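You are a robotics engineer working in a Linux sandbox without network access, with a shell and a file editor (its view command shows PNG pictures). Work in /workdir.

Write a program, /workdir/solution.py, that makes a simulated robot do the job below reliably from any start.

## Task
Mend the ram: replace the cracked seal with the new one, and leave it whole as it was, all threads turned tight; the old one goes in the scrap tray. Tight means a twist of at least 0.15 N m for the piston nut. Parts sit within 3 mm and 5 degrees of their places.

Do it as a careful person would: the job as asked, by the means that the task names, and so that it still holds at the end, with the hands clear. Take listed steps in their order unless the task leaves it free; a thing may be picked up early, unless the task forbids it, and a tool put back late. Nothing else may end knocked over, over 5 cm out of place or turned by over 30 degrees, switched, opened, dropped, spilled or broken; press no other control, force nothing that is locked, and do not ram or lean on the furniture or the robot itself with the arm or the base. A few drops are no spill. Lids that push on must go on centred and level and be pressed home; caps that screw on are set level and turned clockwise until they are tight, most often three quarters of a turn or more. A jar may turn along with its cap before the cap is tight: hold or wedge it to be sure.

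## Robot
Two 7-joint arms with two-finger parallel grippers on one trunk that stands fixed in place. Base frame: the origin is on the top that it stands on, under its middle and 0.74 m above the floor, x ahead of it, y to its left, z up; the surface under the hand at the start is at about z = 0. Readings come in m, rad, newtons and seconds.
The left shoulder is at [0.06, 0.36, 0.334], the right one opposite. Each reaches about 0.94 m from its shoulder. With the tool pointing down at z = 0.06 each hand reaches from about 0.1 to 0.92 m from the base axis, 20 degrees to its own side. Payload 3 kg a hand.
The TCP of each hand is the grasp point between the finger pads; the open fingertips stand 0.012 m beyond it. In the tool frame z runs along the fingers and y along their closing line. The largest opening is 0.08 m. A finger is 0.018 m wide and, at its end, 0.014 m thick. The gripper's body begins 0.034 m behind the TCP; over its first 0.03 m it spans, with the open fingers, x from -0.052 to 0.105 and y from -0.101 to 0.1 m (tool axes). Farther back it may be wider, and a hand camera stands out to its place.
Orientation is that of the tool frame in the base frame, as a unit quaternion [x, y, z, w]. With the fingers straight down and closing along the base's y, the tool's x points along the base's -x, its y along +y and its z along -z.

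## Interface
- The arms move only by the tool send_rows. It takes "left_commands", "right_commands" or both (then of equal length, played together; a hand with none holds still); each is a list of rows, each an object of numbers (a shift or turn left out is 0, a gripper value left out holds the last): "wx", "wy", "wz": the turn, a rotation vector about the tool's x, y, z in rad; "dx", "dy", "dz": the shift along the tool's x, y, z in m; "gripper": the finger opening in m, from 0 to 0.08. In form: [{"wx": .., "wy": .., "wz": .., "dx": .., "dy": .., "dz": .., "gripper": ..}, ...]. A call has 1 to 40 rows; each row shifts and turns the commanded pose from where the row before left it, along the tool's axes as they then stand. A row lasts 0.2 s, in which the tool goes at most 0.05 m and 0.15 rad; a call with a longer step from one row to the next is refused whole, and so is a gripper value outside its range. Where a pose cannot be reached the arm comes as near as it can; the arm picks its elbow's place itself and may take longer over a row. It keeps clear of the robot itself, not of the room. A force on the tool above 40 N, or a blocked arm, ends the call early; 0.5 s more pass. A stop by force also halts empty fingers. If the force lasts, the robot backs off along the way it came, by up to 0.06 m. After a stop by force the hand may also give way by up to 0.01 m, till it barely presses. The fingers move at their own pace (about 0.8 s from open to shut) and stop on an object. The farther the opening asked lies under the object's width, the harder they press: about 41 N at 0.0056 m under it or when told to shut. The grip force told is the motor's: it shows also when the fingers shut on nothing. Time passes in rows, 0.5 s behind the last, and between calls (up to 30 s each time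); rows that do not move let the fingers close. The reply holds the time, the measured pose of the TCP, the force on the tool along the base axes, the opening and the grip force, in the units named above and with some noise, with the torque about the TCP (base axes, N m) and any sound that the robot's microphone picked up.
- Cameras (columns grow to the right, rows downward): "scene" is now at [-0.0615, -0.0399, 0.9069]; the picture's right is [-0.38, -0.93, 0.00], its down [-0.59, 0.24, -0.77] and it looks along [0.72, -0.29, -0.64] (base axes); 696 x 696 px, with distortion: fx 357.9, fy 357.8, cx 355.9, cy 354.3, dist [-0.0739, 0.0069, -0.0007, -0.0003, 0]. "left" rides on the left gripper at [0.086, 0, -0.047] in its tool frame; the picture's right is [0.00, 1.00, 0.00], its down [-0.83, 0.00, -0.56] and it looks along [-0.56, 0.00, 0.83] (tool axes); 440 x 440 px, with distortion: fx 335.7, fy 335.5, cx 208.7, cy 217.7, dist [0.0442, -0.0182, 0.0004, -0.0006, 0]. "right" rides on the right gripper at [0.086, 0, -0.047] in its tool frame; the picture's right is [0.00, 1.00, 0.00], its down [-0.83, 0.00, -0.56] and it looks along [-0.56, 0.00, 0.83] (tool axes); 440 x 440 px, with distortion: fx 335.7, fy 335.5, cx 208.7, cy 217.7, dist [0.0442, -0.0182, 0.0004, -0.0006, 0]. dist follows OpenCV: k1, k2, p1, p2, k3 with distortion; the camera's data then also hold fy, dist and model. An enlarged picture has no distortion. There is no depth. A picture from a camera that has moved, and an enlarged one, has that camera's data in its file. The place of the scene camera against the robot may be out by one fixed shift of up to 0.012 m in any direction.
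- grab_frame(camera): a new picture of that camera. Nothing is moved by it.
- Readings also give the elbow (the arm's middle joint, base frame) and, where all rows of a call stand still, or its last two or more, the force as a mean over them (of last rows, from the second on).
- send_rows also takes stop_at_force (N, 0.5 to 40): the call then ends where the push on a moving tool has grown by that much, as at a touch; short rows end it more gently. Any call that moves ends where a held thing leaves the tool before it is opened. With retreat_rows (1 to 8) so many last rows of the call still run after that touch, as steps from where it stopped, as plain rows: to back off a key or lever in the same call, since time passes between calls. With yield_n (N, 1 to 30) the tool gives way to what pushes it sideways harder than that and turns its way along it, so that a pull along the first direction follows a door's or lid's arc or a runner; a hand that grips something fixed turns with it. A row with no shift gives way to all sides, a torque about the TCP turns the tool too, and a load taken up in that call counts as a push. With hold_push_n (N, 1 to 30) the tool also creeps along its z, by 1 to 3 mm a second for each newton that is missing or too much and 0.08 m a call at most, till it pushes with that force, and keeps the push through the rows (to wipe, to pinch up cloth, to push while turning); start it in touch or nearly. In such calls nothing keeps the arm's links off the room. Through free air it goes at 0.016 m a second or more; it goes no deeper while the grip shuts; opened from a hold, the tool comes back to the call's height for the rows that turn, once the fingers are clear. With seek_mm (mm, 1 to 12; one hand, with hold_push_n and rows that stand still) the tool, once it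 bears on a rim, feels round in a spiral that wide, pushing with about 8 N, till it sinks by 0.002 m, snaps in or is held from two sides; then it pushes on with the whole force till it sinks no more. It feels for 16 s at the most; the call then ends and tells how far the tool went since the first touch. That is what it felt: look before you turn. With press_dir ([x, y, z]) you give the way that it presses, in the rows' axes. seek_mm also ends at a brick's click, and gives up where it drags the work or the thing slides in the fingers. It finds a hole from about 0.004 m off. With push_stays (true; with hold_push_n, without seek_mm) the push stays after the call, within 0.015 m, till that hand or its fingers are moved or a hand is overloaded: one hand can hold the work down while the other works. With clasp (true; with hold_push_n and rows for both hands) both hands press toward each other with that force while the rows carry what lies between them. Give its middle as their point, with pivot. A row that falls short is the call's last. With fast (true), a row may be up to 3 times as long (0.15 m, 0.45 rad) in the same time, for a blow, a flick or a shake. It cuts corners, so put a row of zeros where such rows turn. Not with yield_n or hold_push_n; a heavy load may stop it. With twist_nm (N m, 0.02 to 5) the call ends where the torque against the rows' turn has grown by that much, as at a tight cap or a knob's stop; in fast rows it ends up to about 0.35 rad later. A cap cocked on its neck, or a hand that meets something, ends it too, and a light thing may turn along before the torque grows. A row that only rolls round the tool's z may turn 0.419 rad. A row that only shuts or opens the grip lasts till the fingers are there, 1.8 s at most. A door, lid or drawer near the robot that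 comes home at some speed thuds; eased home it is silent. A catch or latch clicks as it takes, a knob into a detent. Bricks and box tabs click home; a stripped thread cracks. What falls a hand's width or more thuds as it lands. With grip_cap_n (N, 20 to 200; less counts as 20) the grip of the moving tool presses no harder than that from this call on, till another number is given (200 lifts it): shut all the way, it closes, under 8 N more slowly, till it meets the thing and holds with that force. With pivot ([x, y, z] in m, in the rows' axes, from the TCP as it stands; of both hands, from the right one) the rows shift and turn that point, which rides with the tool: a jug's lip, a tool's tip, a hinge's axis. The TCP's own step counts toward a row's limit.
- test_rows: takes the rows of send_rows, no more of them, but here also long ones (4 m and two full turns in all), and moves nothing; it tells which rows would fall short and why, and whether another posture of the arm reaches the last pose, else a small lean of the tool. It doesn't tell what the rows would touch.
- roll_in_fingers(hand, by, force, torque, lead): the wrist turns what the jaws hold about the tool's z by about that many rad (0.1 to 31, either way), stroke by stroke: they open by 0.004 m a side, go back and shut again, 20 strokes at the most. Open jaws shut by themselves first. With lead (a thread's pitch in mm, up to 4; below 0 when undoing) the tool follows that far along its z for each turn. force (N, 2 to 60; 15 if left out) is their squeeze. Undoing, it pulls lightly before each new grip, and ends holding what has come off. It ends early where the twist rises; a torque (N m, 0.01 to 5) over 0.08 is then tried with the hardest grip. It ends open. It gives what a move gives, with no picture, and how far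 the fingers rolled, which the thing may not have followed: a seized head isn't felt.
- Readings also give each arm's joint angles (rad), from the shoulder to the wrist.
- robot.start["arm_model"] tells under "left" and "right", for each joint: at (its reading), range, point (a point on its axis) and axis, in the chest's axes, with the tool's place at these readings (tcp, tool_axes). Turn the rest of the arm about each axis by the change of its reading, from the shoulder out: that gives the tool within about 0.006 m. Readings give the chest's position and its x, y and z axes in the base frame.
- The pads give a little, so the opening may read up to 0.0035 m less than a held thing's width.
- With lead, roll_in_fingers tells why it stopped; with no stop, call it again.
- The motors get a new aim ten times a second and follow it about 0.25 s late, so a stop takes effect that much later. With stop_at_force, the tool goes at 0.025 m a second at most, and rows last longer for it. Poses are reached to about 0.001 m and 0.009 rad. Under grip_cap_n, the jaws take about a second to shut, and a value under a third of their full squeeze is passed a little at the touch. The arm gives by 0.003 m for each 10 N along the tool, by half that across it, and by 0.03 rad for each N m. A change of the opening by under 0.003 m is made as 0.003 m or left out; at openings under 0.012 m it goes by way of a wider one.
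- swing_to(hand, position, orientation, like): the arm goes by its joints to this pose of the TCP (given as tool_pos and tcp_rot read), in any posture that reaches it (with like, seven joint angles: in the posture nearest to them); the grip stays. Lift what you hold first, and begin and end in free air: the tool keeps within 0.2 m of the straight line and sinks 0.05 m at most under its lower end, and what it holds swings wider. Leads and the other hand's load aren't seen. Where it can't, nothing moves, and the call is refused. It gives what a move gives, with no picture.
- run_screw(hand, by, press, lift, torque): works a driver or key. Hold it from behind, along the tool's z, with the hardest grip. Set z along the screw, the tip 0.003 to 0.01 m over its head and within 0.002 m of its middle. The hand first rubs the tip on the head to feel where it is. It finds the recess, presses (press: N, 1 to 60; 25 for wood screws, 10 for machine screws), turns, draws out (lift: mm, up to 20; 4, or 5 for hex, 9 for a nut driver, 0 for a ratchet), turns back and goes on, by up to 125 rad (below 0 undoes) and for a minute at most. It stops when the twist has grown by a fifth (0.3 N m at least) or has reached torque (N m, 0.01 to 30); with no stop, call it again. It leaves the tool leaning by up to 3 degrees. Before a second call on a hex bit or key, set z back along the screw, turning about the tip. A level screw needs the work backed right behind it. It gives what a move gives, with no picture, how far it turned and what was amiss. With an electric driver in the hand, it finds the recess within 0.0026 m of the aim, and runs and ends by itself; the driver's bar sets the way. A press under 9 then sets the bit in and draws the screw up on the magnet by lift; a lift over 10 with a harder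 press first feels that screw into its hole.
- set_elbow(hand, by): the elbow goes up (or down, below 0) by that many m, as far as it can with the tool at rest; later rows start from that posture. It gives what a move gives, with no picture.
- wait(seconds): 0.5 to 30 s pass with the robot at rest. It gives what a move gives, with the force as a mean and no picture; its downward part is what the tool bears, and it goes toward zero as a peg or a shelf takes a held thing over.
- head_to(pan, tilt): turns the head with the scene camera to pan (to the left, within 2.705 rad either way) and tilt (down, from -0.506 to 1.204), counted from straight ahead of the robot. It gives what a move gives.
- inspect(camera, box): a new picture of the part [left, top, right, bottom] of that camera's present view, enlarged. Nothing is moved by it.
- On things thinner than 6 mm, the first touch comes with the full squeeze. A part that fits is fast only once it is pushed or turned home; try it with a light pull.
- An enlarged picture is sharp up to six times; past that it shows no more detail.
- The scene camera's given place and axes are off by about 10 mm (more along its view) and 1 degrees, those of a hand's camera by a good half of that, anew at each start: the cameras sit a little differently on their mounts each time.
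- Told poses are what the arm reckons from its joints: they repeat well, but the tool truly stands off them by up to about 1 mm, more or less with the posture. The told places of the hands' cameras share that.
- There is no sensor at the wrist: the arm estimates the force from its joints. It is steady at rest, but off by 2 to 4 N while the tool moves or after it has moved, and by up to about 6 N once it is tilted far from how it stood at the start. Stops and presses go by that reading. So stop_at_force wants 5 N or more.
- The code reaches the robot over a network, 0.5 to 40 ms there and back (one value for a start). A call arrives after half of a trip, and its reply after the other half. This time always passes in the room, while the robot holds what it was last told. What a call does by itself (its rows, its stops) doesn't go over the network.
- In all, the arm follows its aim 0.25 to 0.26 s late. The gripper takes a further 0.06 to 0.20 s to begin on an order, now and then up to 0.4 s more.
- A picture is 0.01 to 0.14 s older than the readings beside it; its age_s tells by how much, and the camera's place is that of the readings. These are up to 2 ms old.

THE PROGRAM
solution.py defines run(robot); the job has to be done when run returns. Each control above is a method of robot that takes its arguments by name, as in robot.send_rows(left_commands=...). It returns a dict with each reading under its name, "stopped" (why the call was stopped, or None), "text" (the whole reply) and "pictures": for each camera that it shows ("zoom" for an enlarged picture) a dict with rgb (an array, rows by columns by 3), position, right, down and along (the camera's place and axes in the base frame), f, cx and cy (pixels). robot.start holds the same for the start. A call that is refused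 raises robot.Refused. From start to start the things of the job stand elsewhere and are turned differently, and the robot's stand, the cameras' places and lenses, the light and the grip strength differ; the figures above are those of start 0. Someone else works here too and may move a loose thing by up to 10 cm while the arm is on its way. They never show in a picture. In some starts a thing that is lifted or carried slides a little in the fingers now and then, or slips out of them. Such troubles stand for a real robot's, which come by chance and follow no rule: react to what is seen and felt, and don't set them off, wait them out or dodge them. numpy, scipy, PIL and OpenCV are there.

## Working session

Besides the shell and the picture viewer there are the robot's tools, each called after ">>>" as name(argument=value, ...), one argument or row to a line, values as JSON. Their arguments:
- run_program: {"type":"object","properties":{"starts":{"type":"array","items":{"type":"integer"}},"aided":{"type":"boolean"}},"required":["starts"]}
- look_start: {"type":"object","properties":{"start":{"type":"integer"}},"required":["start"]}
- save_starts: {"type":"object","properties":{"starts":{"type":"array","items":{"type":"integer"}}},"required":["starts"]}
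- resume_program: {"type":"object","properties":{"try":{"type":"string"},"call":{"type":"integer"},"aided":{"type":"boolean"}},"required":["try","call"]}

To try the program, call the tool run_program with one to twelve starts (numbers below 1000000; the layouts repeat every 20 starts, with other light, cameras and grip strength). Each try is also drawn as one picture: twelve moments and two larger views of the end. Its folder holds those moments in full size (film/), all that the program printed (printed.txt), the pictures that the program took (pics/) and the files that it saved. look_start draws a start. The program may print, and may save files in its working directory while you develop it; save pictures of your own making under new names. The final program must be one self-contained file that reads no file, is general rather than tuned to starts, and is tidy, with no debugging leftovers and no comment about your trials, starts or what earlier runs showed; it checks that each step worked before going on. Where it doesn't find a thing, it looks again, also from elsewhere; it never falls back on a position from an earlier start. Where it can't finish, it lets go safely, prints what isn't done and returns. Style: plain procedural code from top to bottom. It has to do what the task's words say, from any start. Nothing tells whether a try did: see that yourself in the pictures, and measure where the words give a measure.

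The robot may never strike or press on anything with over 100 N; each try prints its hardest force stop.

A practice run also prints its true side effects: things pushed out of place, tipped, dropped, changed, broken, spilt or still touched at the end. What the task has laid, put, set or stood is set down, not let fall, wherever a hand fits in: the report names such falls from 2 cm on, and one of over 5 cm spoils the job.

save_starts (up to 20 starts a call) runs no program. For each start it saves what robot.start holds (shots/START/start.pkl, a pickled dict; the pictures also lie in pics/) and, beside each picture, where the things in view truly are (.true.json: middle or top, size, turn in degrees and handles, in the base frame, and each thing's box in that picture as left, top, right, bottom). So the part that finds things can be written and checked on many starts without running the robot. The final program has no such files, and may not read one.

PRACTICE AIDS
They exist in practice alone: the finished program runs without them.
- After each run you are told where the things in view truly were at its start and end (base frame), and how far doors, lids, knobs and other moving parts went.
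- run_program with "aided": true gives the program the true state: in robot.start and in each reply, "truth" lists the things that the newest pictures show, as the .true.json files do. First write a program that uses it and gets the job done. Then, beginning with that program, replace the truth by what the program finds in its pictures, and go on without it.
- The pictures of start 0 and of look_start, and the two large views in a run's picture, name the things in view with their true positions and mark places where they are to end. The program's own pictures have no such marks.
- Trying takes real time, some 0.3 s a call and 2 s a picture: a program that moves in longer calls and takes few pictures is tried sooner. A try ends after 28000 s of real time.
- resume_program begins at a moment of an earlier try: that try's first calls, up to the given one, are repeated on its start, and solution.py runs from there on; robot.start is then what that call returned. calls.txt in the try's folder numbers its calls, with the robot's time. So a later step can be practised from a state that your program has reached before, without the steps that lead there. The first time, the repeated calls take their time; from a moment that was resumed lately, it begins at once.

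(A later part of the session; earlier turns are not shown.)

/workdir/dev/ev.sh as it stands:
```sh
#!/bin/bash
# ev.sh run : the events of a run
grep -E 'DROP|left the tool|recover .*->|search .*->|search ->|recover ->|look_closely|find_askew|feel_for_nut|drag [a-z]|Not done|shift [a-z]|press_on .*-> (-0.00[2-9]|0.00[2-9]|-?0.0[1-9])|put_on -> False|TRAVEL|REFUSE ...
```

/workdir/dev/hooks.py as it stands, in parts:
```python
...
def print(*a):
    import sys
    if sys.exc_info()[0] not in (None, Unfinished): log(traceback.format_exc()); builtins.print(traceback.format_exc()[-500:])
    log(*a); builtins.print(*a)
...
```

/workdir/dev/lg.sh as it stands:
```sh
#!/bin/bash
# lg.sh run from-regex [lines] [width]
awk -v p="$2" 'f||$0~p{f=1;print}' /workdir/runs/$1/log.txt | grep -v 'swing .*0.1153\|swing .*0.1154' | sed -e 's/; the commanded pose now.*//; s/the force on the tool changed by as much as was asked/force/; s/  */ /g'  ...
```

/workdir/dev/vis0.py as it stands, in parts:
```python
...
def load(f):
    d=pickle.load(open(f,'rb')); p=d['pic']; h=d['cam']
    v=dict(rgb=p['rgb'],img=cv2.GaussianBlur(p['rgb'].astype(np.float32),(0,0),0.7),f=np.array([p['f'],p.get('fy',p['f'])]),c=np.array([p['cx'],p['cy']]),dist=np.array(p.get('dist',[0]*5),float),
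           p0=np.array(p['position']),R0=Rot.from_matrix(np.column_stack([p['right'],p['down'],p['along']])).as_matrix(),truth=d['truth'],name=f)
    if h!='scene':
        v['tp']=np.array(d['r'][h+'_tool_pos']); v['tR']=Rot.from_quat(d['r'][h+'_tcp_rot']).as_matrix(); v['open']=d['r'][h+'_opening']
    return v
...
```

```bash
cd /workdir; cat dev/src/70_job.py
```

```text
# ---------------------------------------------------------------- stripping the piston

def lean_for(name):
    return 0.0 if name == NUT else LEAN


def push_for(name):
    """The new seal is a push fit; the other parts are loose."""
    return 35 if name == NEW_SEAL else 15


def clearing(name):
    """How far a part has to rise from its seat to be well clear of the rod."""
    return UP * (ROD_TOP + 0.012 - PARTS[name]['seat'])


def rod_ways(name, hand, leans=None):
    places, axes = grips(name, seated(name, ARMS[hand]['ram']), leans or [lean_for(name)])
    return approaches(hand, places, axes, clearing(name), gape_for(name), bench_solids(('stack',)))


def choose_hands():
    """Gives the nut and the rings each to the hand that gets at them more easily."""
    for names in ([NUT], [NEW_SEAL, *RINGS, OLD_SEAL]):
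        costs = {hand: sum(([way['cost'] for way in rod_ways(name, hand)] + [20.0] * 3)[2] for name in names[:2]) for hand in OTHER}
        STATE['hand'].update(dict.fromkeys(names, min(costs, key=costs.get)))


def over_rod(name):
    """Takes the open hand over a part on the rod; tells the approach, a view from there and the ram's pose in that."""
    hand = STATE['hand'][name]
    middle = (ARMS[hand]['low'][6] + ARMS[hand]['high'][6]) / 2
    ways = sorted(rod_ways(name, hand), key=lambda way: way['cost'] + abs(way['there'][6] - middle) * (name == NUT))
    way = first_reached(ways)
    if way is None:
        raise Unfinished(f'no way to the {name} is free')
    return way, *aim_at_rod(way)


def aim_at_rod(way):
    """From the start of an approach, looks at the ram and corrects the approach; tells the view and the ram's pose."""
    hand = way['hand']
    view = picture(hand)
    ram = find_rod(view)
    way['pose'] = shifted(way['pose'], ram[0] - ARMS[hand]['ram'][0])
    move(hand, shifted(way['pose'], way['away']))
    return view, ram


def press_on(hand, name):
    """Presses two fingertips on a ring on the rod; tells how far above its seat it is (below zero where it is not there)."""
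    (place, axes), gape = pose_of(hand), opening_of(hand)
    place[2] = fingertips(axes, LEAN, PARTS[name]['seat'] + PARTS[name]['height'])[2]
    for height in (0.009, 0.022, 0.04):  # till the fingers close over the ring, not on it
        if pose_of(hand)[0][2] < place[2] + height - 0.001:
            settle(hand, (place + UP * height, axes))
        open_to(hand, max(width_of(name) - 0.01, 0.02))
        if not squeezes(hand):
            break
        open_to(hand, gape)
    settle(hand, (place * (1, 1, 0) + UP * pose_of(hand)[0][2], axes))
    above = bear_down(hand, pose_of(hand)[0][2] - place[2], push_for(name))
    move(hand, (place + clearing(name), axes), 0.015)
    return above


def feel_for_nut(way, ram):
    """Shuts the fingers round the end of the rod, where the nut may hang cocked, and lifts it if it comes;
    tells whether it was there."""
    hand, rise, top = way['hand'], UP * THREAD_TURNS * PITCH, shifted(way['pose'], way['away'])
    open_to(hand, 0.044)
    there = close_on(hand, NUT, shifted(seated(NUT, ram), rise), shifted(way['pose'], rise), 2 * PARTS[NUT]['outer'])
    if not move(hand, top, 0.005, stop_at_force=15):
        open_to(hand, 0.044)
        move(hand, top)
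    return there


def recover(name, near):
    """Finds a part that has got away near a place, on the rod or on the bench."""
    LYING.pop(name, None)
    for hand in OTHER:
        open_to(hand, 0.08)
    its_turn = all(PARTS[other]['seat'] < PARTS[name]['seat'] for other in STATE['on rod'])
    if its_turn and off_rod(near) < 0.03 + 1.5 * near[2]:
        askew = find_askew(name) if goes_on_hub(name) else None
        if askew:
            LYING[name] = askew
            return
        way, view, ram = over_rod(name)
        if name == NUT:
            above = THREAD_TURNS * PITCH if find_nut(view, ram) or feel_for_nut(way, ram) else -np.inf
        else:
            above = press_on(way['hand'], name)
        if still_holds(way['hand']):
            return put_down(way['hand'], name)
        if above > -0.0025:
            STATE['on rod'].append(name)
            STATE['above'] = above * (above > 0.0018)
            return
    search(name, near)


def draw_off(name):
    """Lifts a loose ring off the rod, from its seat or from where it has caught above that."""
    way, _, ram = over_rod(name)
    hand, top, above = way['hand'], shifted(way['pose'], way['away']), UP * STATE['above']
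    if above.any():
        open_to(hand, 0.08)
    if close_on(hand, name, shifted(seated(name, ram), above), shifted(way['pose'], above), width_of(name) * above.any()):
        move(hand, top, 0.01, stop_at_force=15)
        if pose_of(hand)[0][2] < top[0][2] - 0.005:
            if still_holds(hand):
                move(hand, way['pose'], 0.01, stop_at_force=10)
            open_to(hand, gape_for(name))
    move(hand, top, 0.02)
    return hand


def grip_nut():
    """Shuts the fingers on two flats of the nut on the rod; tells the approach, and how far above its seat they have it."""
    way, view, ram = over_rod(NUT)
    seat, nut = seated(NUT, ram), find_nut(view, ram)
    nut = nut or seat
    rise = min(nut[0][2] - seat[0][2], THREAD_TURNS * PITCH) * (nut[0][2] > seat[0][2] + 0.003)
    grip = way['pose'][0] + UP * rise, turned(UP * wrapped(bearing(nut[1][:, 0]) - bearing(ram[1][:, 0]), np.pi / 3)) @ way['pose'][1]
    move(way['hand'], (way['pose'][0] + way['away'], grip[1]))
    for more in (0.0, 0.003, 0.006):
        if close_on(way['hand'], NUT, shifted(seat, UP * (rise + more)), shifted(grip, UP * more)):
            break
    return way, rise + more


def leave_nut(way):
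    """Takes the hand up from the thread and rolls its wrist back."""
    hand = way['hand']
    lift(hand, (way['pose'][0] + way['away'] - pose_of(hand)[0])[2], 0.005, stop_at_force=15)
    unwind(hand, way['before'])


def unscrew(name):
    """Turns the nut off its thread and lifts it."""
    way, _ = grip_nut()
    hand = way['hand']
    for _ in range(6 * still_holds(hand)):
        call('roll_in_fingers', hand=hand, by=-25.0, force=30, torque=1.0, lead=-1000 * PITCH)
        if opening_of(hand) < NUT_FLATS + 0.004 and squeezes(hand):
            send(hand, [{'gripper': 0.0}])
            break
    else:
        open_to(hand, gape_for(name))
    leave_nut(way)
    return hand


def holding_ways(hand):
    """Ways to hold the piston body down by its flange, coming in from the side."""
    ways = []
    for lean, height in ((np.radians(70), 0.05), (np.radians(76), 0.053)):
        axes = pointing(circle_of(24), lean)
        ways += approaches(hand, ARMS[hand]['ram'][0] + fingertips(axes, lean, height), axes,
                           UP * 0.015 - 0.07 * heading(circle_of(24)), 0.07, bench_solids(('stack',)))
    return ways


def pulling_pairs(pulls):
    """Pairs of a way to hold the body and one of some ways to grip a seal across its rim that leave each other room."""
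    pairs = []
    for holder in OTHER:
        theirs = [pull for pull in pulls if pull['hand'] != holder and pull['opening'] > 0.05][:100]
        for holding in holding_ways(holder)[:12] if theirs else []:
            body, across = hand_boxes(holding['pose']) + finger_boxes(holding['pose'], 0.05), holding['pose'][1][:, 1]
            for pull in [pull for pull in theirs if pull['pose'][1][:, 1] @ across < 0.3]:
                place, axes = pull['pose']
                hands = hand_room(place + np.linspace(0, 1, 4)[:, None] * pull['away'],
                                  np.tile(axes, (4, 1, 1)), pull['opening'], body)
                cost = holding['cost'] + pull['cost'] + 3 * tightness(3 * hands.min() - 0.009) + 2 * axes[:, 1] @ across
                if np.isfinite(cost):
                    cost += tightness(min(arm_room(pull['hand'], np.array([pull['there'], pull['before']]), (), holding[key]).min()
                                          for key in ('there', 'before')))
                    pairs += [dict(cost=cost, holding=holding, pull=pull)] * bool(np.isfinite(cost))
    return easiest_first(pairs)


def first_pair_reached(pairs):
    """Takes both hands to the start of the first pair of approaches that works out, and tells which; None if there is none."""
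    for _ in range(8):
        if not pairs:
            break
        holding, pull = pairs[0]['holding'], pairs[0]['pull']
        open_to(pull['hand'], pull['opening'])
        failed = holding if not first_reached([holding]) else pull if not stand_off(pull) else None
        if failed is None:
            return pairs[0]
        pairs = [pair for pair in pairs if differs(failed, pair['holding']) and differs(failed, pair['pull'])]
    return None


def pull_off(name, pulls):
    """Draws a seal off the piston body, from its seat or from where it hangs, while the other hand holds
    the body down; tells the hand that drew, or None where the two cannot both get there."""
    pair = first_pair_reached(pulling_pairs(pulls))
    if pair is None:
        return None
    holding, way, hangs, above = pair['holding'], pair['pull'], name in LYING, UP * STATE['above']
    holder, hand = holding['hand'], way['hand']
    pose = LYING.pop(name) if hangs else shifted(seated(name, aim_at_rod(way)[1]), above)
    about = width_of(name) if hangs or above.any() else None
    if move(holder, holding['pose'], 0.01, stop_at_force=12):
        settle(holder, holding['pose'])
        send(holder, [{'gripper': 0.0}])
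        if abs(opening_of(holder) - 0.048) < 0.004 and close_on(hand, name, pose, shifted(way['pose'], above), about):
            lift(hand, HUB_TOP + 0.008 - PARTS[name]['seat'], 0.003)
            if not still_holds(hand) or held_pose(hand)[0][2] < pose[0][2] + 0.02:
                open_to(hand, gape_for(name))
    move(hand, shifted(way['pose'], way['away']), 0.015)
    open_to(holder, 0.07)
    move(holder, shifted(holding['pose'], holding['away']), 0.02)
    rest(holder)
    return hand


def unseat(name):
    hand = pull_off(name, [way for hand in OTHER for way in rod_ways(name, hand, [LEAN, np.radians(58)])])
    if hand is None:
        raise Unfinished('the hands cannot both get at the piston')
    return hand


def strip(name):
    """Takes the topmost part off the rod and lays it on the bench, clear of the ram."""
    for _ in range(14):
        if name in STATE['on rod']:
            hand = (unscrew if name == NUT else draw_off if name in RINGS else unseat)(name)
            STATE['on rod'].remove(name)
            STATE['above'] = 0.0
            put_down(hand, name, tray_grip() if name == OLD_SEAL else None)
        elif off_rod(LYING[name][0]) < 0.13:
            shift(name)
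        else:
            return
    raise Unfinished(f'the {name} does not come off')


# ---------------------------------------------------------------- the scrap tray

def tray_places():
    """Places for the old seal in the tray, and what it costs to let go a little above the floor."""
    tray = FIXED['tray']
    places = np.concatenate([patch((-0.025, 0, 0.025), (-0.012, 0, 0.012), rise) for rise in (0, 0.008)])
    return tray[0] + places @ tray[1].T + UP * TRAY_FLOOR, 250 * places[:, 2]


def tray_grip():
    """The hand and the lean with which the old seal is best set into the tray."""
    if 'tray' not in FIXED:
        raise Unfinished('the scrap tray is not to be seen')
    costs, (spots, extra) = {}, tray_places()
    for hand, lean in itertools.product(OTHER, np.radians((0, 16, 32))):
        places, axes = grips(OLD_SEAL, (UP * PARTS[OLD_SEAL]['height'] / 2, FIXED['tray'][1]), [lean])
        cost = postures(hand, (spots[:, None] + places).reshape(-1, 3), np.tile(axes, (len(spots), 1, 1)),
                        width_of(OLD_SEAL) + 0.008, bench_solids((OLD_SEAL,)))[1]
        costs[hand, lean] = np.minimum(np.sort(cost + np.repeat(extra, len(places)))[:4], 20).sum()
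    return min(costs, key=costs.get)


def in_tray():
    return (OLD_SEAL in LYING and 'tray' in FIXED
            and (np.abs((LYING[OLD_SEAL][0] - FIXED['tray'][0]) @ FIXED['tray'][1]) < (0.05, 0.035, 0.02)).all())


def over_tray(hand):
    """Brings the held seal over the tray, as a last look finds that; tells the way down, or None."""
    for _ in range(4):
        (spots, extra), sides = tray_places(), bearing(FIXED['tray'][1][:, 0]) + circle_of(24)
        way = first_reached(approaches(hand, *laying(hand, spots, sides), UP * 0.09, width_of(OLD_SEAL) + 0.008,
                                       bench_solids(), np.repeat(extra, len(sides))))
        if way is None:
            return None
        view, known = picture(hand), FIXED['tray']
        view['screens'] += part_solids(OLD_SEAL, held_pose(hand))
        quality, tray = sight(view, 'tray', known, 0.03, 0.15)
        if quality < 0.6:
            map_bench()
            continue
        FIXED['tray'] = tray
        if np.linalg.norm(tray[0] - known[0]) + 0.05 * np.linalg.norm(turn_of(tray[1].T @ known[1])) < 0.004:
            return way
    return None


def scrap_old_seal():
    """Sets the cracked seal down in the tray; where it has fallen in, it is taken up and set down properly if a hand gets at it."""
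    for _ in range(5):
        hand, lean = tray_grip()
        if in_tray() and not loose_ways(OLD_SEAL):
            return
        if not fetch(OLD_SEAL, hand, lean):
            strip(OLD_SEAL)
            continue
        way = over_tray(hand)
        if way is None:
            put_down(hand, OLD_SEAL)
        elif not set_down(way, TRAY_FLOOR):
            recover(OLD_SEAL, pose_of(hand)[0])
        elif in_tray():
            return
    if not in_tray():
        raise Unfinished('the cracked seal is not in the scrap tray')


# ---------------------------------------------------------------- building it up again

def line_up(hand, name):
    """Brings the held part level and right over the rod or the hub, by sight; tells whether it is."""
    height = (HUB_TOP + 0.02 if goes_on_hub(name) else ROD_TOP + 0.008) + PARTS[name]['height'] / 2
    for _ in range(4):
        view = picture(hand)
        quality, pose = find_held(view, name, held_pose(hand))
        if quality < 0.45 or tilt_of(pose[1]) > 0.2:
            return False
        place, axes = pose_of(hand)
        ARMS[hand]['holds'] = name, ((pose[0] - place) @ axes, axes.T @ pose[1])
        screens = part_solids(name, pose)
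        middle = (find_hub(view, name, screens) if goes_on_hub(name) else find_rod(view, screens))[0]
        goal = carrying(hand, middle + UP * height, facing(pose[1][:, 2]).T @ pose[1])
        if move(hand, goal, 0.01, stop_at_force=12):
            settle(hand, goal)
        if not still_holds(hand):
            return False
        if np.linalg.norm((goal[0] - place) * (1, 1, 0.25)) < 0.0015:
            break
    return True


def push_down(hand, force, feel):
    """Pushes down with a force; to feel, the hand circles till the held part sinks over what it bears on."""
    options = dict(seek_mm=3) if feel else {}
    send(hand, [{}] * (3 if feel else 14), hold_push_n=force, press_dir=(-UP @ pose_of(hand)[1]).tolist(), **options)


def thread_on(hand, name, height):
    """Lowers the held part till its middle is at a height; tells whether it went over the end of the rod or the hub."""
    entry = (HUB_TOP if goes_on_hub(name) else ROD_TOP) + PARTS[name]['height'] / 2 - height
    for feel in (False, True, True):
        if feel:
            push_down(hand, 8, feel)
        short = bear_down(hand, held_pose(hand)[0][2] - height, 5) if still_holds(hand) else np.inf
        if short < 0.45 * entry or not still_holds(hand):
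            return still_holds(hand)
    return False


def push_on(hand, name, height):
    """The same for the seal, which is pushed firmly only once it is over the hub's rim. Where it
    does not get there it is let go, since it may stick and would take the piston body up with it."""
    on_rim = HUB_TOP + PARTS[name]['height'] / 2
    lift(hand, on_rim + 0.001 - held_pose(hand)[0][2], 0.002, stop_at_force=8)
    for force, feel in ((8, False), (12, True), (24, True)):
        if still_holds(hand):
            push_down(hand, force, feel)
        if still_holds(hand) and held_pose(hand)[0][2] < on_rim - 0.004:
            bear_down(hand, held_pose(hand)[0][2] - height, push_for(name))
            return True
    open_to(hand, gape_for(name))
    return False


def tighten(hand):
    """Turns the gripped nut on till its flats lever the jaws apart, which takes more twist than the job asks for."""
    narrowest = opening_of(hand)
    for _ in range(16):
        send(hand, [{'wz': 0.03}] * 3)
        narrowest = min(narrowest, opening_of(hand))
        if opening_of(hand) > narrowest + 0.001:
            return True
    return False


def screw_tight(way):
    """Runs the nut down from the start of its thread; tells whether it is tight on the washer."""
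    hand = way['hand']
    for strokes in (3, 1, 1, 1):
        for _ in range(strokes):
            if call('roll_in_fingers', hand=hand, by=14.0, force=20, torque=0.25, lead=1000 * PITCH)['stopped']:
                break
        open_to(hand, gape_for(NUT))
        leave_nut(way)
        way, rise = grip_nut()
        tight = still_holds(hand) and not rise and tighten(hand)
        if tight or not still_holds(hand):
            break
    open_to(hand, gape_for(NUT))
    leave_nut(way)
    return tight


def put_on(name):
    """Brings the held part to its seat and lets go; tells whether it sits there."""
    hand, ram = STATE['hand'][name], ARMS[STATE['hand'][name]]['ram']
    seat = seated(name, ram)[0] + UP * THREAD_TURNS * PITCH * (name == NUT)
    turns = ram[1] @ turned(UP * circle_of(6 if name == NUT else 24)[:, None])
    away = clearing(name) + seated(name, ram)[0] - seat
    way = first_reached(approaches(hand, *carrying(hand, seat, turns), away, gape_for(name), bench_solids(('stack',))))
    if way is None:
        return False
    top = pose_of(hand)
    if not (line_up(hand, name) and (push_on if name == NEW_SEAL else thread_on)(hand, name, seat[2])):
        if not still_holds(hand):
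            open_to(hand, gape_for(name))
        lift(hand, top[0][2] + 0.006 - pose_of(hand)[0][2], 0.01)
        return False
    if name == NUT:
        return screw_tight(way)
    open_to(hand, gape_for(name))
    return abs(press_on(hand, name)) < 0.0018


def mount(name):
    """Takes a part from the bench to its seat."""
    hand = STATE['hand'][name]
    for _ in range(6):
        if fetch(name, hand, lean_for(name)):
            if put_on(name):
                STATE['on rod'].append(name)
                return
            put_down(hand, name)
        if name in STATE['on rod']:
            if not STATE['above']:
                return
            strip(name)
    raise Unfinished(f'the {name} does not go onto its seat')


def lay_ready(name):
    """Sees to it that a part lies where its hand can take it, and that nothing is put in the way."""
    for _ in range(8):
        ways = square_ways(name, STATE['hand'][name], LEAN) if name in LYING else []
        if ways and ways[0]['cost'] < 5:
            STATE['kept free'] += hand_boxes(ways[0]['pose']) + finger_boxes(ways[0]['pose'], 0.08)
            return
        shift(name, (STATE['hand'][name], LEAN))


def check_tray():
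    place = LYING[OLD_SEAL][0]
    quality, LYING[OLD_SEAL] = look_closely(OLD_SEAL, place)
    if quality < 0.65:
        search(OLD_SEAL, place)
    if not in_tray():
        map_bench()
    if not in_tray():
        scrap_old_seal()


def let_go():
    for hand in sorted(OTHER, key=still_holds):
        try:
            if still_holds(hand):
                park(hand)
            open_to(hand, 0.08)
            rest(hand)
        except Exception as reason:
            print(f'The {hand} hand stays where it is: {reason}.')


def run(robot):
    STATE.update({'robot': robot, 'readings': robot.start, 'on rod': [NUT, *RINGS, OLD_SEAL], 'hand': {},
                  'above': 0.0, 'kept free': [], 'random': np.random.default_rng(0)})
    MOUNT.update({camera: np.zeros(6) for camera in ('scene', *OTHER)})
    for hand in OTHER:
        load_arm(hand, robot.start)
    try:
        survey()
        choose_hands()
        lay_ready(NEW_SEAL)
        STATE['first view'] = overview()['colours']
        for name in [NUT, *RINGS, OLD_SEAL]:
            strip(name)
        scrap_old_seal()
        for name in [NEW_SEAL, *RINGS[::-1], NUT]:
            mount(name)
        check_tray()
        print('The ram is whole again, with the new seal; the cracked one lies in the scrap tray.')
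    except Exception as reason:
        missing = ', '.join(name for name in [NEW_SEAL, *RINGS, NUT] if name not in STATE['on rod'])
        print(f'Not done: {reason}. Not on the rod: {missing or "nothing"}. '
              f'The cracked seal is {"" if in_tray() else "not "}in the scrap tray.')
    let_go()
```

```bash
cd /workdir; dev/ev.sh 049_start600002; echo; tail -40 runs/049_start600002/log.txt | cut -c1-220; cat dev/x_drop.py; cat dev/hooks.py
```

```text
[124.9] look_closely new seal [0.293 0.126 0.005 ] -> (0.929 ([0.293 0.126 0.005] tilt0)) TRUE [0.294, 0.126, 0.005] y64.0 t0
[481.1] DROP over rod guide ring [0.004 0.006 0. ] TRUE [0.295, 0.008, 0.107] y-88.0 t22
[490.6] find_askew guide ring -> ([0.294 0.008 0.105] tilt21) TRUE [0.295, 0.008, 0.107] y-88.0 t22
[490.6] recover -> None TRUE [0.295, 0.008, 0.107] y-88.0 t22
[490.6] shift guide ring @215
[624.2] DROP over rod cracked seal [0.005 -0.002 0. ] TRUE [0.29, -0.003, 0.111] y-95.0 t26
[646.0] find_askew cracked seal -> ([0.289 -0.002 0.108] tilt12) TRUE [0.29, -0.003, 0.111] y-95.0 t26
[646.0] recover -> None TRUE [0.29, -0.003, 0.111] y-95.0 t26
[646.0] shift cracked seal @298
[753.0] REFUSED swing_to it found no way there; nothing moved
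[753.0] REFUSED swing_to it found no way there; nothing moved
[753.0] REFUSED swing_to it found no way there; nothing moved
[753.0] REFUSED swing_to it found no way there; nothing moved
[753.0] REFUSED swing_to it found no way there; nothing moved
[753.0] REFUSED swing_to it found no way there; nothing moved
[753.0] REFUSED swing_to it found no way there; nothing moved
[753.0] REFUSED swing_to it found no way there; nothing moved
[753.0] REFUSED swing_to it found no way there; nothing moved
[753.0] REFUSED swing_to it found no way there; nothing moved
[753.0] REFUSED swing_to it found no way there; nothing moved
[753.0] REFUSED swing_to it found no way there; nothing moved
[753.0] REFUSED swing_to it found no way there; nothing moved
[753.0] REFUSED swing_to it found no way there; nothing moved
[753.0] REFUSED swing_to it found no way there; nothing moved
[753.0] REFUSED swing_to it found no way there; nothing moved
[753.0] REFUSED swing_to it found no way there; nothing moved
[761.0] REFUSED swing_to it found no way there; nothing moved
[761.0] REFUSED swing_to it found no way there; nothing moved
[761.0] REFUSED swing_to it found no way there; nothing moved
[761.0] REFUSED swing_to it found no way there; nothing moved
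[761.0] REFUSED swing_to it found no way there; nothing moved
[761.0] REFUSED swing_to it found no way there; nothing moved
[761.0] REFUSED swing_to it found no way there; nothing moved
[761.0] REFUSED swing_to it found no way there; nothing moved
[761.0] REFUSED swing_to it found no way there; nothing moved
[761.0] REFUSED swing_to it found no way there; nothing moved
[761.0] REFUSED swing_to it found no way there; nothing moved
[761.0] REFUSED swing_to it found no way there; nothing moved
[761.0] REFUSED swing_to it found no way there; nothing moved
[761.0] REFUSED swing_to it found no way there; nothing moved
[761.0] REFUSED swing_to it found no way there; nothing moved
[761.0] Not done: there is no place to set the cracked seal down. Not on the rod: new seal, thick washer, cushion sleeve, buffer ring, piston plate, g
[768.2] REFUSED swing_to it found no way there; nothing moved
[768.2] REFUSED swing_to it found no way there; nothing moved
[768.2] REFUSED swing_to it found no way there; nothing moved
[768.2] REFUSED swing_to it found no way there; nothing moved
[768.2] REFUSED swing_to it found no way there; nothing moved
[768.2] REFUSED swing_to it found no way there; nothing moved
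[768.2] REFUSED swing_to it found no way there; nothing moved
[768.2] REFUSED swing_to it found no way there; nothing moved
[768.2] REFUSED swing_to it found no way there; nothing moved
[768.2] REFUSED swing_to it found no way there; nothing moved
[768.2] REFUSED swing_to it found no way there; nothing moved
[768.2] REFUSED swing_to it found no way there; nothing moved
[768.2] REFUSED swing_to it found no way there; nothing moved
[768.2] REFUSED swing_to it found no way there; nothing moved
[768.2] REFUSED swing_to it found no way there; nothing moved
[768.2] REFUSED swing_to it found no way there; nothing moved

[ 761.0]    swing left ([ 0.475  -0.2002  0.064 ] tilt180)  -> False TRUE [0.199, -0.107, 0.16] y101.0 t30 p[ 0.1987 -0.1007  0.1703] op0.0492 F[-1.5, 3.2, -2.6] 
[ 761.0]    TRAVEL FAILED left [ 0.475  -0.2002  0.064 ] [ 0.9322  0.8055  0.0003  1.5798  0.0032  0.7531 -0.6408] at [ 0.1987 -0.1007  0.1703] [ 1.25   0.169 -0.246  2.443 -1.789 -0.262 -1.84 ]
[ 761.0]   first_reached (<left c3.0 az90 l0 [ 0.225  -0.1252  0.014 ]> <left c3.0 az-60 l0 [ 0.2249 -0.1249  0.014 ]> ..258) -> None   17s
[ 761.0] Not done: there is no place to set the cracked seal down. Not on the rod: new seal, thick washer, cushion sleeve, buffer ring, piston plate, guide ring, backing ring, piston nut. The cracked seal is not in the s
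[ 768.2] park left None @360
[ 768.2] REFUSED swing_to it found no way there; nothing moved
[ 768.2] REFUSED swing_to it found no way there; nothing moved
[ 768.2]   swing left ([ 0.225  -0.1252  0.064 ] tilt180)  -> False TRUE [0.199, -0.107, 0.16] y101.0 t30 p[ 0.1987 -0.1008  0.1703] op0.0492 F[-1.7, 3.4, -2.6] 
[ 768.2]   TRAVEL FAILED left [ 0.225  -0.1252  0.064 ] [ 1.2437  0.4002 -0.0011  2.3443  0.0044  0.3933 -0.3322] at [ 0.1987 -0.1008  0.1703] [ 1.251  0.169 -0.246  2.443 -1.789 -0.26  -1.84 ]
[ 768.2] REFUSED swing_to it found no way there; nothing moved
[ 768.2] REFUSED swing_to it found no way there; nothing moved
[ 768.2]   swing left ([ 0.2249 -0.1249  0.064 ] tilt180)  -> False TRUE [0.199, -0.107, 0.16] y101.0 t30 p[ 0.1987 -0.1008  0.1703] op0.0492 F[-1.7, 3.4, -2.6] 
[ 768.2]   TRAVEL FAILED left [ 0.2249 -0.1249  0.064 ] [ 1.0541  0.4076  0.1675  2.3375 -0.1649  0.4105 -2.8291] at [ 0.1987 -0.1008  0.1703] [ 1.251  0.169 -0.246  2.443 -1.789 -0.26  -1.84 ]
[ 768.2] REFUSED swing_to it found no way there; nothing moved
[ 768.2] REFUSED swing_to it found no way there; nothing moved
[ 768.2]   swing left ([ 0.2251 -0.1251  0.064 ] tilt180)  -> False TRUE [0.199, -0.107, 0.16] y101.0 t30 p[ 0.1987 -0.1008  0.1703] op0.0492 F[-1.7, 3.4, -2.6] 
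[ 768.2]   TRAVEL FAILED left [ 0.2251 -0.1251  0.064 ] [ 1.2404  0.4001  0.0017  2.3444 -0.0038  0.3931  0.1982] at [ 0.1987 -0.1008  0.1703] [ 1.251  0.169 -0.246  2.443 -1.789 -0.26  -1.84 ]
[ 768.2] REFUSED swing_to it found no way there; nothing moved
[ 768.2] REFUSED swing_to it found no way there; nothing moved
[ 768.2]   swing left ([ 0.4499 -0.1999  0.064 ] tilt180)  -> False TRUE [0.199, -0.107, 0.16] y101.0 t30 p[ 0.1987 -0.1008  0.1703] op0.0492 F[-1.7, 3.4, -2.6] 
[ 768.2]   TRAVEL FAILED left [ 0.4499 -0.1999  0.064 ] [ 0.9388  0.7678  0.0262  1.6491 -0.0249  0.7286 -2.689 ] at [ 0.1987 -0.1008  0.1703] [ 1.251  0.169 -0.246  2.443 -1.789 -0.26  -1.84 ]
[ 768.2] REFUSED swing_to it found no way there; nothing moved
[ 768.2] REFUSED swing_to it found no way there; nothing moved
[ 768.2]   swing left ([ 0.4248 -0.225   0.064 ] tilt180)  -> False TRUE [0.199, -0.107, 0.16] y101.0 t30 p[ 0.1987 -0.1008  0.1703] op0.0492 F[-1.7, 3.4, -2.6] 
[ 768.2]   TRAVEL FAILED left [ 0.4248 -0.225   0.064 ] [ 1.0114  0.7863  0.001   1.6143  0.0039  0.7431 -2.1325] at [ 0.1987 -0.1008  0.1703] [ 1.251  0.169 -0.246  2.443 -1.789 -0.26  -1.84 ]
[ 768.2] REFUSED swing_to it found no way there; nothing moved
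[ 768.2] REFUSED swing_to it found no way there; nothing moved
[ 768.2]   swing left ([ 0.4249 -0.2251  0.064 ] tilt180)  -> False TRUE [0.199, -0.107, 0.16] y101.0 t30 p[ 0.1987 -0.1008  0.1703] op0.0492 F[-1.7, 3.4, -2.6] 
[ 768.2]   TRAVEL FAILED left [ 0.4249 -0.2251  0.064 ] [ 1.0117  0.7857  0.0005  1.616   0.0054  0.74   -1.61  ] at [ 0.1987 -0.1008  0.1703] [ 1.251  0.169 -0.246  2.443 -1.789 -0.26  -1.84 ]
[ 768.2] REFUSED swing_to it found no way there; nothing moved
[ 768.2] REFUSED swing_to it found no way there; nothing moved
[ 768.2]   swing left ([ 0.4499 -0.2001  0.064 ] tilt180)  -> False TRUE [0.199, -0.107, 0.16] y101.0 t30 p[ 0.1987 -0.1008  0.1703] op0.0492 F[-1.7, 3.4, -2.6] 
[ 768.2]   TRAVEL FAILED left [ 0.4499 -0.2001  0.064 ] [ 0.9614  0.7661  0.0004  1.6535  0.005   0.7203 -1.1366] at [ 0.1987 -0.1008  0.1703] [ 1.251  0.169 -0.246  2.443 -1.789 -0.26  -1.84 ]
[ 768.2] REFUSED swing_to it found no way there; nothing moved
[ 768.2] REFUSED swing_to it found no way there; nothing moved
[ 768.2]   swing left ([ 0.475  -0.2002  0.064 ] tilt180)  -> False TRUE [0.199, -0.107, 0.16] y101.0 t30 p[ 0.1987 -0.1008  0.1703] op0.0492 F[-1.7, 3.4, -2.6] 
[ 768.2]   TRAVEL FAILED left [ 0.475  -0.2002  0.064 ] [ 0.9322  0.8055  0.0003  1.5798  0.0032  0.7531 -0.6408] at [ 0.1987 -0.1008  0.1703] [ 1.251  0.169 -0.246  2.443 -1.789 -0.26  -1.84 ]
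[ 768.2]  first_reached (<left c2.6 az90 l0 [ 0.225  -0.1252  0.014 ]> <left c2.7 az-60 l0 [ 0.2249 -0.1249  0.014 ]> ..258) -> None   15s
[ 768.2] The left hand stays where it is: there is no place to set the cracked seal down.
[ 768.2] END 1009s real 360 calls 54 pictures 74s cpu 270 MB
DEV['drop'] = 0.08
DEV['hub'] = set()
def hub_drop(hand, tag):
    load = ARMS[hand]['holds']
    if not load or (load[0], tag) in DEV['hub'] or off_rod(held_pose(hand)[0]) > 0.015: return False
    DEV['hub'].add((load[0], tag))
    if DEV['rng'].random() > (0.35 if goes_on_hub(load[0]) else 0.6 if load[0] == NUT else 0.2): return False
    off = heading(np.array(DEV['rng'].uniform(0, 6.28))) * DEV['rng'].uniform(0.001, 0.011 if goes_on_hub(load[0]) else 0.004)
    move(hand, shifted(pose_of(hand), off)); send(hand, [{'gripper': min(0.08, opening_of(hand) + 0.012)}, {}, {}]); send(hand, [{'gripper': 0.0}])
    log('DROP over rod', load[0], off, true_of(load[0])); still_holds(hand)
    return True
_park, _line_up = park, line_up
def park(hand, then=None): return False if hub_drop(hand, 'off') else _park(hand, then)
def line_up(hand, name): return False if hub_drop(hand, 'on') else _line_up(hand, name)

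_set_down = set_down
def set_down(way, floor=0.0):
    hand = way['hand']
    if floor and 'tray drop' not in DEV:
        DEV['tray drop'] = True
        if DEV['rng'].random() < 0.4:
            send(hand, [{'gripper': min(0.08, opening_of(hand) + 0.012)}, {}, {}]); send(hand, [{'gripper': 0.0}]); log('DROP over tray')
    return _set_down(way, floor)


# ======== development hooks
import pickle, builtins, time, traceback
np.set_printoptions(precision=4, suppress=True, linewidth=200)
DEV = dict(n=0, truth={}, t0=time.time())
def log(*a):
    with open('log.txt', 'a') as f: builtins.print(f"[{STATE.get('readings',{}).get('time',0):6.1f}]", *a, file=f)
def note(*a): log(*a)
_call = call
class TimeUp(Exception): pass
def call(control, **arguments):
    if time.time() - DEV['t0'] > DEV.get('limit', 3600): raise TimeUp()
    try: r = _call(control, **arguments)
    except STATE['robot'].Refused as e:
        log('REFUSED', control, str(e)[:200]); raise
    DEV['calls'] = DEV.get('calls', 0) + 1
    for t in r.get('truth', []):
        if t['name'] in ('guide ring', 'backing ring') and 0.065 < t['centre'][2] < 0.083 and 'ram' in FIXED and np.linalg.norm(np.array(t['centre'][:2]) - FIXED['ram'][0][:2]) < 0.02: continue
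        DEV['truth'][t['name']] = t
    DEV['last truth'] = r.get('truth', [])
    extra = ' | '.join(l for l in r['text'].split('\n') if l.startswith(('stopped', 'heard', 'fingers', 'strokes')) or 'short' in l)
    if control == 'roll_in_fingers':
        h = arguments['hand']; extra += f" p{pose_of(h)[0]} q7 {joints_of(h)[6]:.2f} op{opening_of(h)} " + true_of(NUT)
    if extra: log(f"   #{DEV['calls']} {control}: {extra[:330]}")
    return r
_view_of = view_of
def view_of(camera, shot):
    import sys
    DEV['n'] += 1; v = _view_of(camera, shot); f = sys._getframe(2); tag = f.f_code.co_name
    if tag in ('look_round', 'close_up'): tag = f.f_back.f_code.co_name
    tag = tag.strip('<>')
    v['n'] = DEV['n']
    pickle.dump(dict(pic=shot, cam=camera, r={k: x for k, x in STATE['readings'].items() if k != 'pictures'}, truth=DEV.get('last truth', []),
                     FIXED=FIXED, LYING=LYING, MOUNT=MOUNT, WOOD=WOOD, ARMS=ARMS, STATE={k: x for k, x in STATE.items() if k not in ('robot', 'readings', 'first view', 'random')}),
                open(f"s{DEV['n']:03d}_{tag}.pkl", 'wb'))
    return v
def brief(x):
    if isinstance(x, (bool, np.bool_, str, int, type(None))): return str(x)
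    if isinstance(x, (float, np.floating)): return f'{x:.4f}'
    if isinstance(x, np.ndarray): return str(x) if x.shape == (3,) else (f'tilt{np.degrees(tilt_of(x)):.0f}' if x.shape == (3, 3) else '')
    if isinstance(x, dict): return (f"<{x['hand']} c{x['cost']:.1f} az{np.degrees(bearing(x['pose'][1][:,0])):.0f} l{np.degrees(np.arccos(np.clip(-x['pose'][1][2,2],-1,1))):.0f} {x['pose'][0]}>" if 'away' in x else f"#{x['n']}" if 'n' in x else '')
    if isinstance(x, (list, tuple)): return '(' + ' '.join(brief(y) for y in x[:2]) + (f' ..{len(x)})' if len(x) > 2 else ')')
    return ''
def true_of(name):
    t = DEV['truth'].get(name)
    return f"TRUE {t['centre']} y{t['yaw']} t{t.get('tilt')}" if t and 'centre' in t else ''
DEV['depth'] = 0
def traced(name, enter=False):
    f = globals()[name]
    def g(*a, **k):
        if enter: log(' ' * DEV['depth'] + name, *[brief(x) for x in a], f"@{DEV.get('calls', 0)}")
        t = time.time(); DEV['depth'] += 1
        try: r = f(*a, **k)
        finally: DEV['depth'] -= 1
        part = [x for x in a if isinstance(x, str) and x in PARTS]; hand = [x for x in a if isinstance(x, str) and x in OTHER]
        if hand and not part and ARMS[hand[0]]['holds']: part = [ARMS[hand[0]]['holds'][0]]
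        rd = STATE['readings']
        log(' ' * DEV['depth'] + name, *([] if enter else [brief(x) for x in a[:3]]), '->', brief(r), true_of(part[0]) if part else '',
            f"p{pose_of(hand[0])[0]} op{opening_of(hand[0])} F{rd[hand[0] + '_contact_force']}" if hand else '', f'{time.time()-t:.0f}s' if time.time() - t > 3 else '')
        return r
    globals()[name] = g
for _n in ('swing', 'find_flat', 'find_lying', 'find_held', 'find_nut', 'close_on', 'bear_down', 'press_on', 'tighten', 'grip_nut', 'first_reached', 'set_down', 'spot', 'calibrate', 'tray_grip', 'thread_on', 'push_on', 'line_up', 'screw_tight', 'look_closely', 'find_askew', 'feel_for_nut'): traced(_n)
for _n in ('survey', 'strip', 'mount', 'scrap_old_seal', 'search', 'recover', 'shift', 'pick', 'park', 'put_on', 'pull_off', 'over_tray', 'drag'): traced(_n, True)
_travel = travel
def travel(hand, goal, joints):
    r = _travel(hand, goal, joints)
    if not r: log(' ' * DEV['depth'] + 'TRAVEL FAILED', hand, goal[0], joints, 'at', pose_of(hand)[0], joints_of(hand))
    return r
_run = run
def print(*a):
    import sys
    if sys.exc_info()[0] not in (None, Unfinished): log(traceback.format_exc()); builtins.print(traceback.format_exc()[-500:])
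    log(*a); builtins.print(*a)
def run(robot):
    _run(robot)
    log('END', f'{time.time()-DEV["t0"]:.0f}s real', DEV.get('calls'), 'calls', DEV['n'], 'pictures', f'{time.process_time():.0f}s cpu', __import__('resource').getrusage(0).ru_maxrss // 1024, 'MB')
import os, re
DEV['rng'] = np.random.default_rng(); DEV['limit'] = 9000
DEV['dropped'] = {}
_run_along = run_along
def run_along(hand, poses):
    load = ARMS[hand]['holds']
    if DEV.get('drop') and load and len(poses) > 5:
        key = load[0], OLD_SEAL in LYING and in_tray()
        if DEV['dropped'].get(key, 0) < 1 and DEV['rng'].random() < DEV['drop']:
            DEV['dropped'][key] = 1
            rows = rows_through(poses); k = int(DEV['rng'].integers(1, len(rows) - 1))
            rows = rows[:k + 3]; rows[k]['gripper'] = min(0.08, opening_of(hand) + 0.012)
            send(hand, rows); send(hand, [{'gripper': 0.0}]); log('DROP', load[0], 'at', poses[k][0], true_of(load[0]))
            return False
    return _run_along(hand, poses)
_arm_follows = arm_follows
def arm_follows(hand, joints, poses, solids):
    import sys
    r = _arm_follows(hand, joints, poses, solids)
    if r is None and sys._getframe(1).f_code.co_name == 'stand_off': log('REPOSTURE', hand, poses[-1][0], joints)
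    return r
_settle, _move = settle, move
def move(hand, goal, step=0.03, **options):
    r = _move(hand, goal, step, **options)
    if 'errs' in DEV: DEV['errs'].append(np.r_[(pose_of(hand)[0] - DEV['goal'][0]) * 1000, 1000 * np.linalg.norm(turn_of(pose_of(hand)[1].T @ DEV['goal'][1]))])
    return r
def settle(hand, goal, within=0):
    import sys
    DEV['goal'] = goal; DEV['errs'] = [np.r_[(pose_of(hand)[0] - goal[0]) * 1000, 1000 * np.linalg.norm(turn_of(pose_of(hand)[1].T @ goal[1]))]]
    _settle(hand, goal)
    with open('settle.txt', 'a') as f: builtins.print(STATE['readings']['time'], sys._getframe(1).f_code.co_name, hand, within, np.round(DEV.pop('errs'), 2).tolist(), file=f)
_send = send
def send(hand, rows, **options):
    import sys
    r = _send(hand, rows, **options)
    if sys._getframe(1).f_code.co_name == 'tighten':
        with open('tighten.txt', 'a') as f: builtins.print(STATE['readings']['time'], hand, STATE['readings'][hand + '_wrist_torque'], opening_of(hand), STATE['readings'][hand + '_grasp_force'], file=f)
    return r
_tighten = tighten
def tighten(hand):
    with open('tighten.txt', 'a') as f: builtins.print(STATE['readings']['time'], hand, STATE['readings'][hand + '_wrist_torque'], opening_of(hand), STATE['readings'][hand + '_grasp_force'], file=f)
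    return _tighten(hand)
_open_to = open_to
def open_to(hand, opening):
    import sys
    _open_to(hand, opening)
    if sys._getframe(1).f_code.co_name == 'screw_tight':
        with open('tighten.txt', 'a') as f: builtins.print(STATE['readings']['time'], hand, STATE['readings'][hand + '_wrist_torque'], 'open', 0, file=f)
```

```bash
cd /workdir; dev/lg.sh 049_start600002 'shift cracked seal' 40 230; ls runs/049_start600002 | head -20; ls runs/049_start600002/film; tail -12 runs/049_start600002/calls.txt | cut -c1-200; grep -n '^3[34][0-9]' runs/049_start600002/calls.txt | cut -c1-160 | head -30
```

```text
[ 646.0] shift cracked seal @298
[ 646.0] pull_off cracked seal (<left c-0.9 az112 l60 [ 0.291 -0.0067 0.118 ]> <left c-0.8 az102 l60 [ 0.2906 -0.0069 0.118 ]> ..1015) @298
[ 668.5] first_reached (<left c1.8 az-90 l70 [0.2894 0.0083 0.0626]>) -> <left c1.8 az-90 l70 [0.2894 0.0083 0.0626]> 6s
[ 691.9] close_on right cracked seal ([ 0.2891 -0.0024 0.1086] tilt12) -> True TRUE [0.29, -0.005, 0.111] y-92.0 t26 p[ 0.2908 -0.0069 0.1178] op0.0504 F[-1.8, 0.0, 1.8] 27s
[ 706.2] swing left ([0.1151 0.8477 0.4067] tilt174) -> True p[0.1159 0.8471 0.4062] op0.07 F[1.2, 0.0, -0.8] 7s
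[ 706.2] pull_off -> right TRUE [0.29, -0.005, 0.202] y-91.0 t26 83s
[ 706.2] park right None @322
[ 711.7] first_reached (<right c2.5 az-150 l48 [0.1274 0.0764 0.0151]> <right c3.0 az180 l48 [0.1278 0.1 0.0151]> ..72) -> <right c2.5 az-150 l48 [0.1274 0.0764 0.0151]> 7s
[ 717.4] bear_down right 0.0146 5 -> 0.0000 TRUE [0.127, 0.076, 0.008] y9.0 t7 p[0.1279 0.076 0.0149] op0.0504 F[0.5, -0.7, 1.2] 4s
[ 719.7] find_flat (#53) cracked seal [0.1255 0.0745 0.005 ] -> (0.8548 ([0.1277 0.0768 0.005 ] tilt0)) TRUE [0.128, 0.076, 0.005] y9.0 t0 
[ 719.7] set_down <right c2.5 az-150 l48 [0.1274 0.0764 0.0151]> 0.0000 -> True 9s
[ 719.7] park -> True p[0.1273 0.0761 0.0655] op0.06 F[0.6, -0.6, -1.5] 16s
[ 719.7] shift -> None TRUE [0.128, 0.076, 0.005] y9.0 t0 109s
[ 719.7] strip -> None TRUE [0.128, 0.076, 0.005] y9.0 t0 230s
[ 719.7] scrap_old_seal @331
[ 719.7] tray_grip -> (left 0.0000) 
[ 728.9] swing right ([ 0.115 -0.8478 0.4067] tilt174) -> True p[ 0.1141 -0.8472 0.406 ] op0.06 F[0.1, -0.6, -0.7] 5s
[ 738.3] swing left ([0.1277 0.0768 0.0645] tilt180) -> True p[0.1282 0.0771 0.0649] op0.0648 F[0.1, 1.0, -0.9] 6s
[ 738.3] first_reached (<left c3.3 az180 l0 [0.1277 0.0768 0.0145]> <left c5.6 az-90 l0 [0.1277 0.0768 0.0145]> ..3) -> <left c3.3 az180 l0 [0.1277 0.0768 0.0145]> 13s
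[ 738.3] pick cracked seal <left c3.3 az180 l0 [0.1277 0.0768 0.0145]> @345
[ 738.3] find_flat (#54) cracked seal [0.1277 0.0768 0.005 ] -> (0.8594 ([0.1282 0.0758 0.005 ] tilt0)) TRUE [0.128, 0.076, 0.005] y9.0 t0 
[ 746.7] close_on left cracked seal ([0.1282 0.0758 0.005 ] tilt0) -> True TRUE [0.128, 0.076, 0.005] y9.0 t0 p[0.1284 0.076 0.014 ] op0.0496 F[1.5, 1.6, -1.9] 5s
[ 748.2] pick -> left TRUE [0.128, 0.076, 0.053] y11.0 t0 9s
[ 748.2] over_tray left @354
[ 753.0] REFUSED swing_to it found no way there; nothing moved
[ 753.0] REFUSED swing_to it found no way there; nothing moved
[ 753.0] swing left ([ 0.2802 -0.2388 0.108 ] tilt180) -> False TRUE [0.198, 0.022, 0.179] y13.0 t21 p[0.1999 0.0251 0.1908] op0.0492 F[-1.5, 1.1, -3.2] 6s
[ 753.0] TRAVEL FAILED left [ 0.2802 -0.2388 0.108 ] [ 1.2156 0.57 0.0019 1.8709 0.0032 0.7033 -2.244 ] at [0.1999 0.0251 0.1908] [ 1.274 0.042 -0.417 2.485 -2.457 -0.546 -2.798]
[ 753.0] REFUSED swing_to it found no way there; nothing moved
[ 753.0] REFUSED swing_to it found no way there; nothing moved
[ 753.0] swing left ([ 0.2803 -0.239 0.108 ] tilt180) -> False TRUE [0.198, 0.022, 0.179] y13.0 t21 p[0.1999 0.0251 0.1908] op0.0492 F[-1.5, 1.1, -3.2] 
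[ 753.0] TRAVEL FAILED left [ 0.2803 -0.239 0.108 ] [ 1.2169 0.5689 0.0005 1.8738 0.0053 0.6974 -1.1983] at [0.1999 0.0251 0.1908] [ 1.274 0.042 -0.417 2.485 -2.457 -0.546 -2.798]
[ 753.0] REFUSED swing_to it found no way there; nothing moved
[ 753.0] REFUSED swing_to it found no way there; nothing moved
[ 753.0] swing left ([ 0.292 -0.2365 0.108 ] tilt180) -> False TRUE [0.198, 0.022, 0.179] y13.0 t21 p[0.1999 0.0251 0.1908] op0.0492 F[-1.5, 1.1, -3.2] 
[ 753.0] TRAVEL FAILED left [ 0.292 -0.2365 0.108 ] [ 1.1983 0.5741 0.0005 1.8641 0.0056 0.7041 -1.7407] at [0.1999 0.0251 0.1908] [ 1.274 0.042 -0.417 2.485 -2.457 -0.546 -2.798]
[ 753.0] REFUSED swing_to it found no way there; nothing moved
[ 753.0] REFUSED swing_to it found no way there; nothing moved
[ 753.0] swing left ([ 0.2806 -0.2389 0.108 ] tilt180) -> False TRUE [0.198, 0.022, 0.179] y13.0 t21 p[0.1999 0.0251 0.1908] op0.0492 F[-1.5, 1.1, -3.2] 
[ 753.0] TRAVEL FAILED left [ 0.2806 -0.2389 0.108 ] [ 1.224 0.5687 -0.0063 1.8745 0.0003 0.6959 0.9014] at [0.1999 0.0251 0.1908] [ 1.274 0.042 -0.417 2.485 -2.457 -0.546 -2.798]
calls.txt
film
film.png
log.txt
pics
printed.txt
s001_overview.pkl
s002_spot.pkl
s003_spot.pkl
s004_spot.pkl
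s005_spot.pkl
s006_find_ram.pkl
s007_overview.pkl
s008_spot.pkl
s009_spot.pkl
s010_spot.pkl
s011_spot.pkl
s012_calibrate_hand.pkl
s013_calibrate_hand.pkl
s014_calibrate_hand.pkl
00_0s.png
01_25s.png
02_57s.png
03_83s.png
04_100s.png
05_124s.png
06_215s.png
07_369s.png
08_457s.png
09_535s.png
10_660s.png
11_775s.png
349 742.2 s send_rows
350 743.1 s send_rows
351 744.1 s send_rows
352 745.0 s send_rows
353 746.7 s send_rows
354 748.2 s send_rows
355 749.1 s test_rows
356 749.9 s send_rows
357 751.7 s swing_to
358 753.0 s swing_to
359 761.0 s swing_to
360 768.2 s send_rows
330:330 719.7 s send_rows
331:331 719.7 s grab_frame
332:332 720.8 s test_rows
333:333 721.6 s send_rows
334:334 722.9 s swing_to
335:335 725.4 s swing_to
336:336 727.0 s swing_to
337:337 728.9 s swing_to
338:338 729.8 s send_rows
339:339 732.0 s swing_to
340:340 733.8 s swing_to
341:341 735.8 s swing_to
342:342 737.3 s swing_to
343:343 737.3 s test_rows
344:344 738.3 s send_rows
345:345 738.3 s test_rows
346:346 738.3 s grab_frame
347:347 739.5 s send_rows
348:348 741.2 s send_rows
349:349 742.2 s send_rows
```

```bash
cd /workdir; python - <<'E'
import pickle,glob
import numpy as np
s=pickle.load(open(glob.glob('shots/0/start.pkl')[0],'rb'))
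print(np.array(s['arm_model']['left']['range']))
E
```

```text
[[-2.86234  2.86234]
 [-1.72788  1.72788]
 [-2.86234  2.86234]
 [ 0.10472  3.03687]
 [-2.86234  2.86234]
 [-0.57596  3.12414]
 [-3.64774  2.07694]]
```

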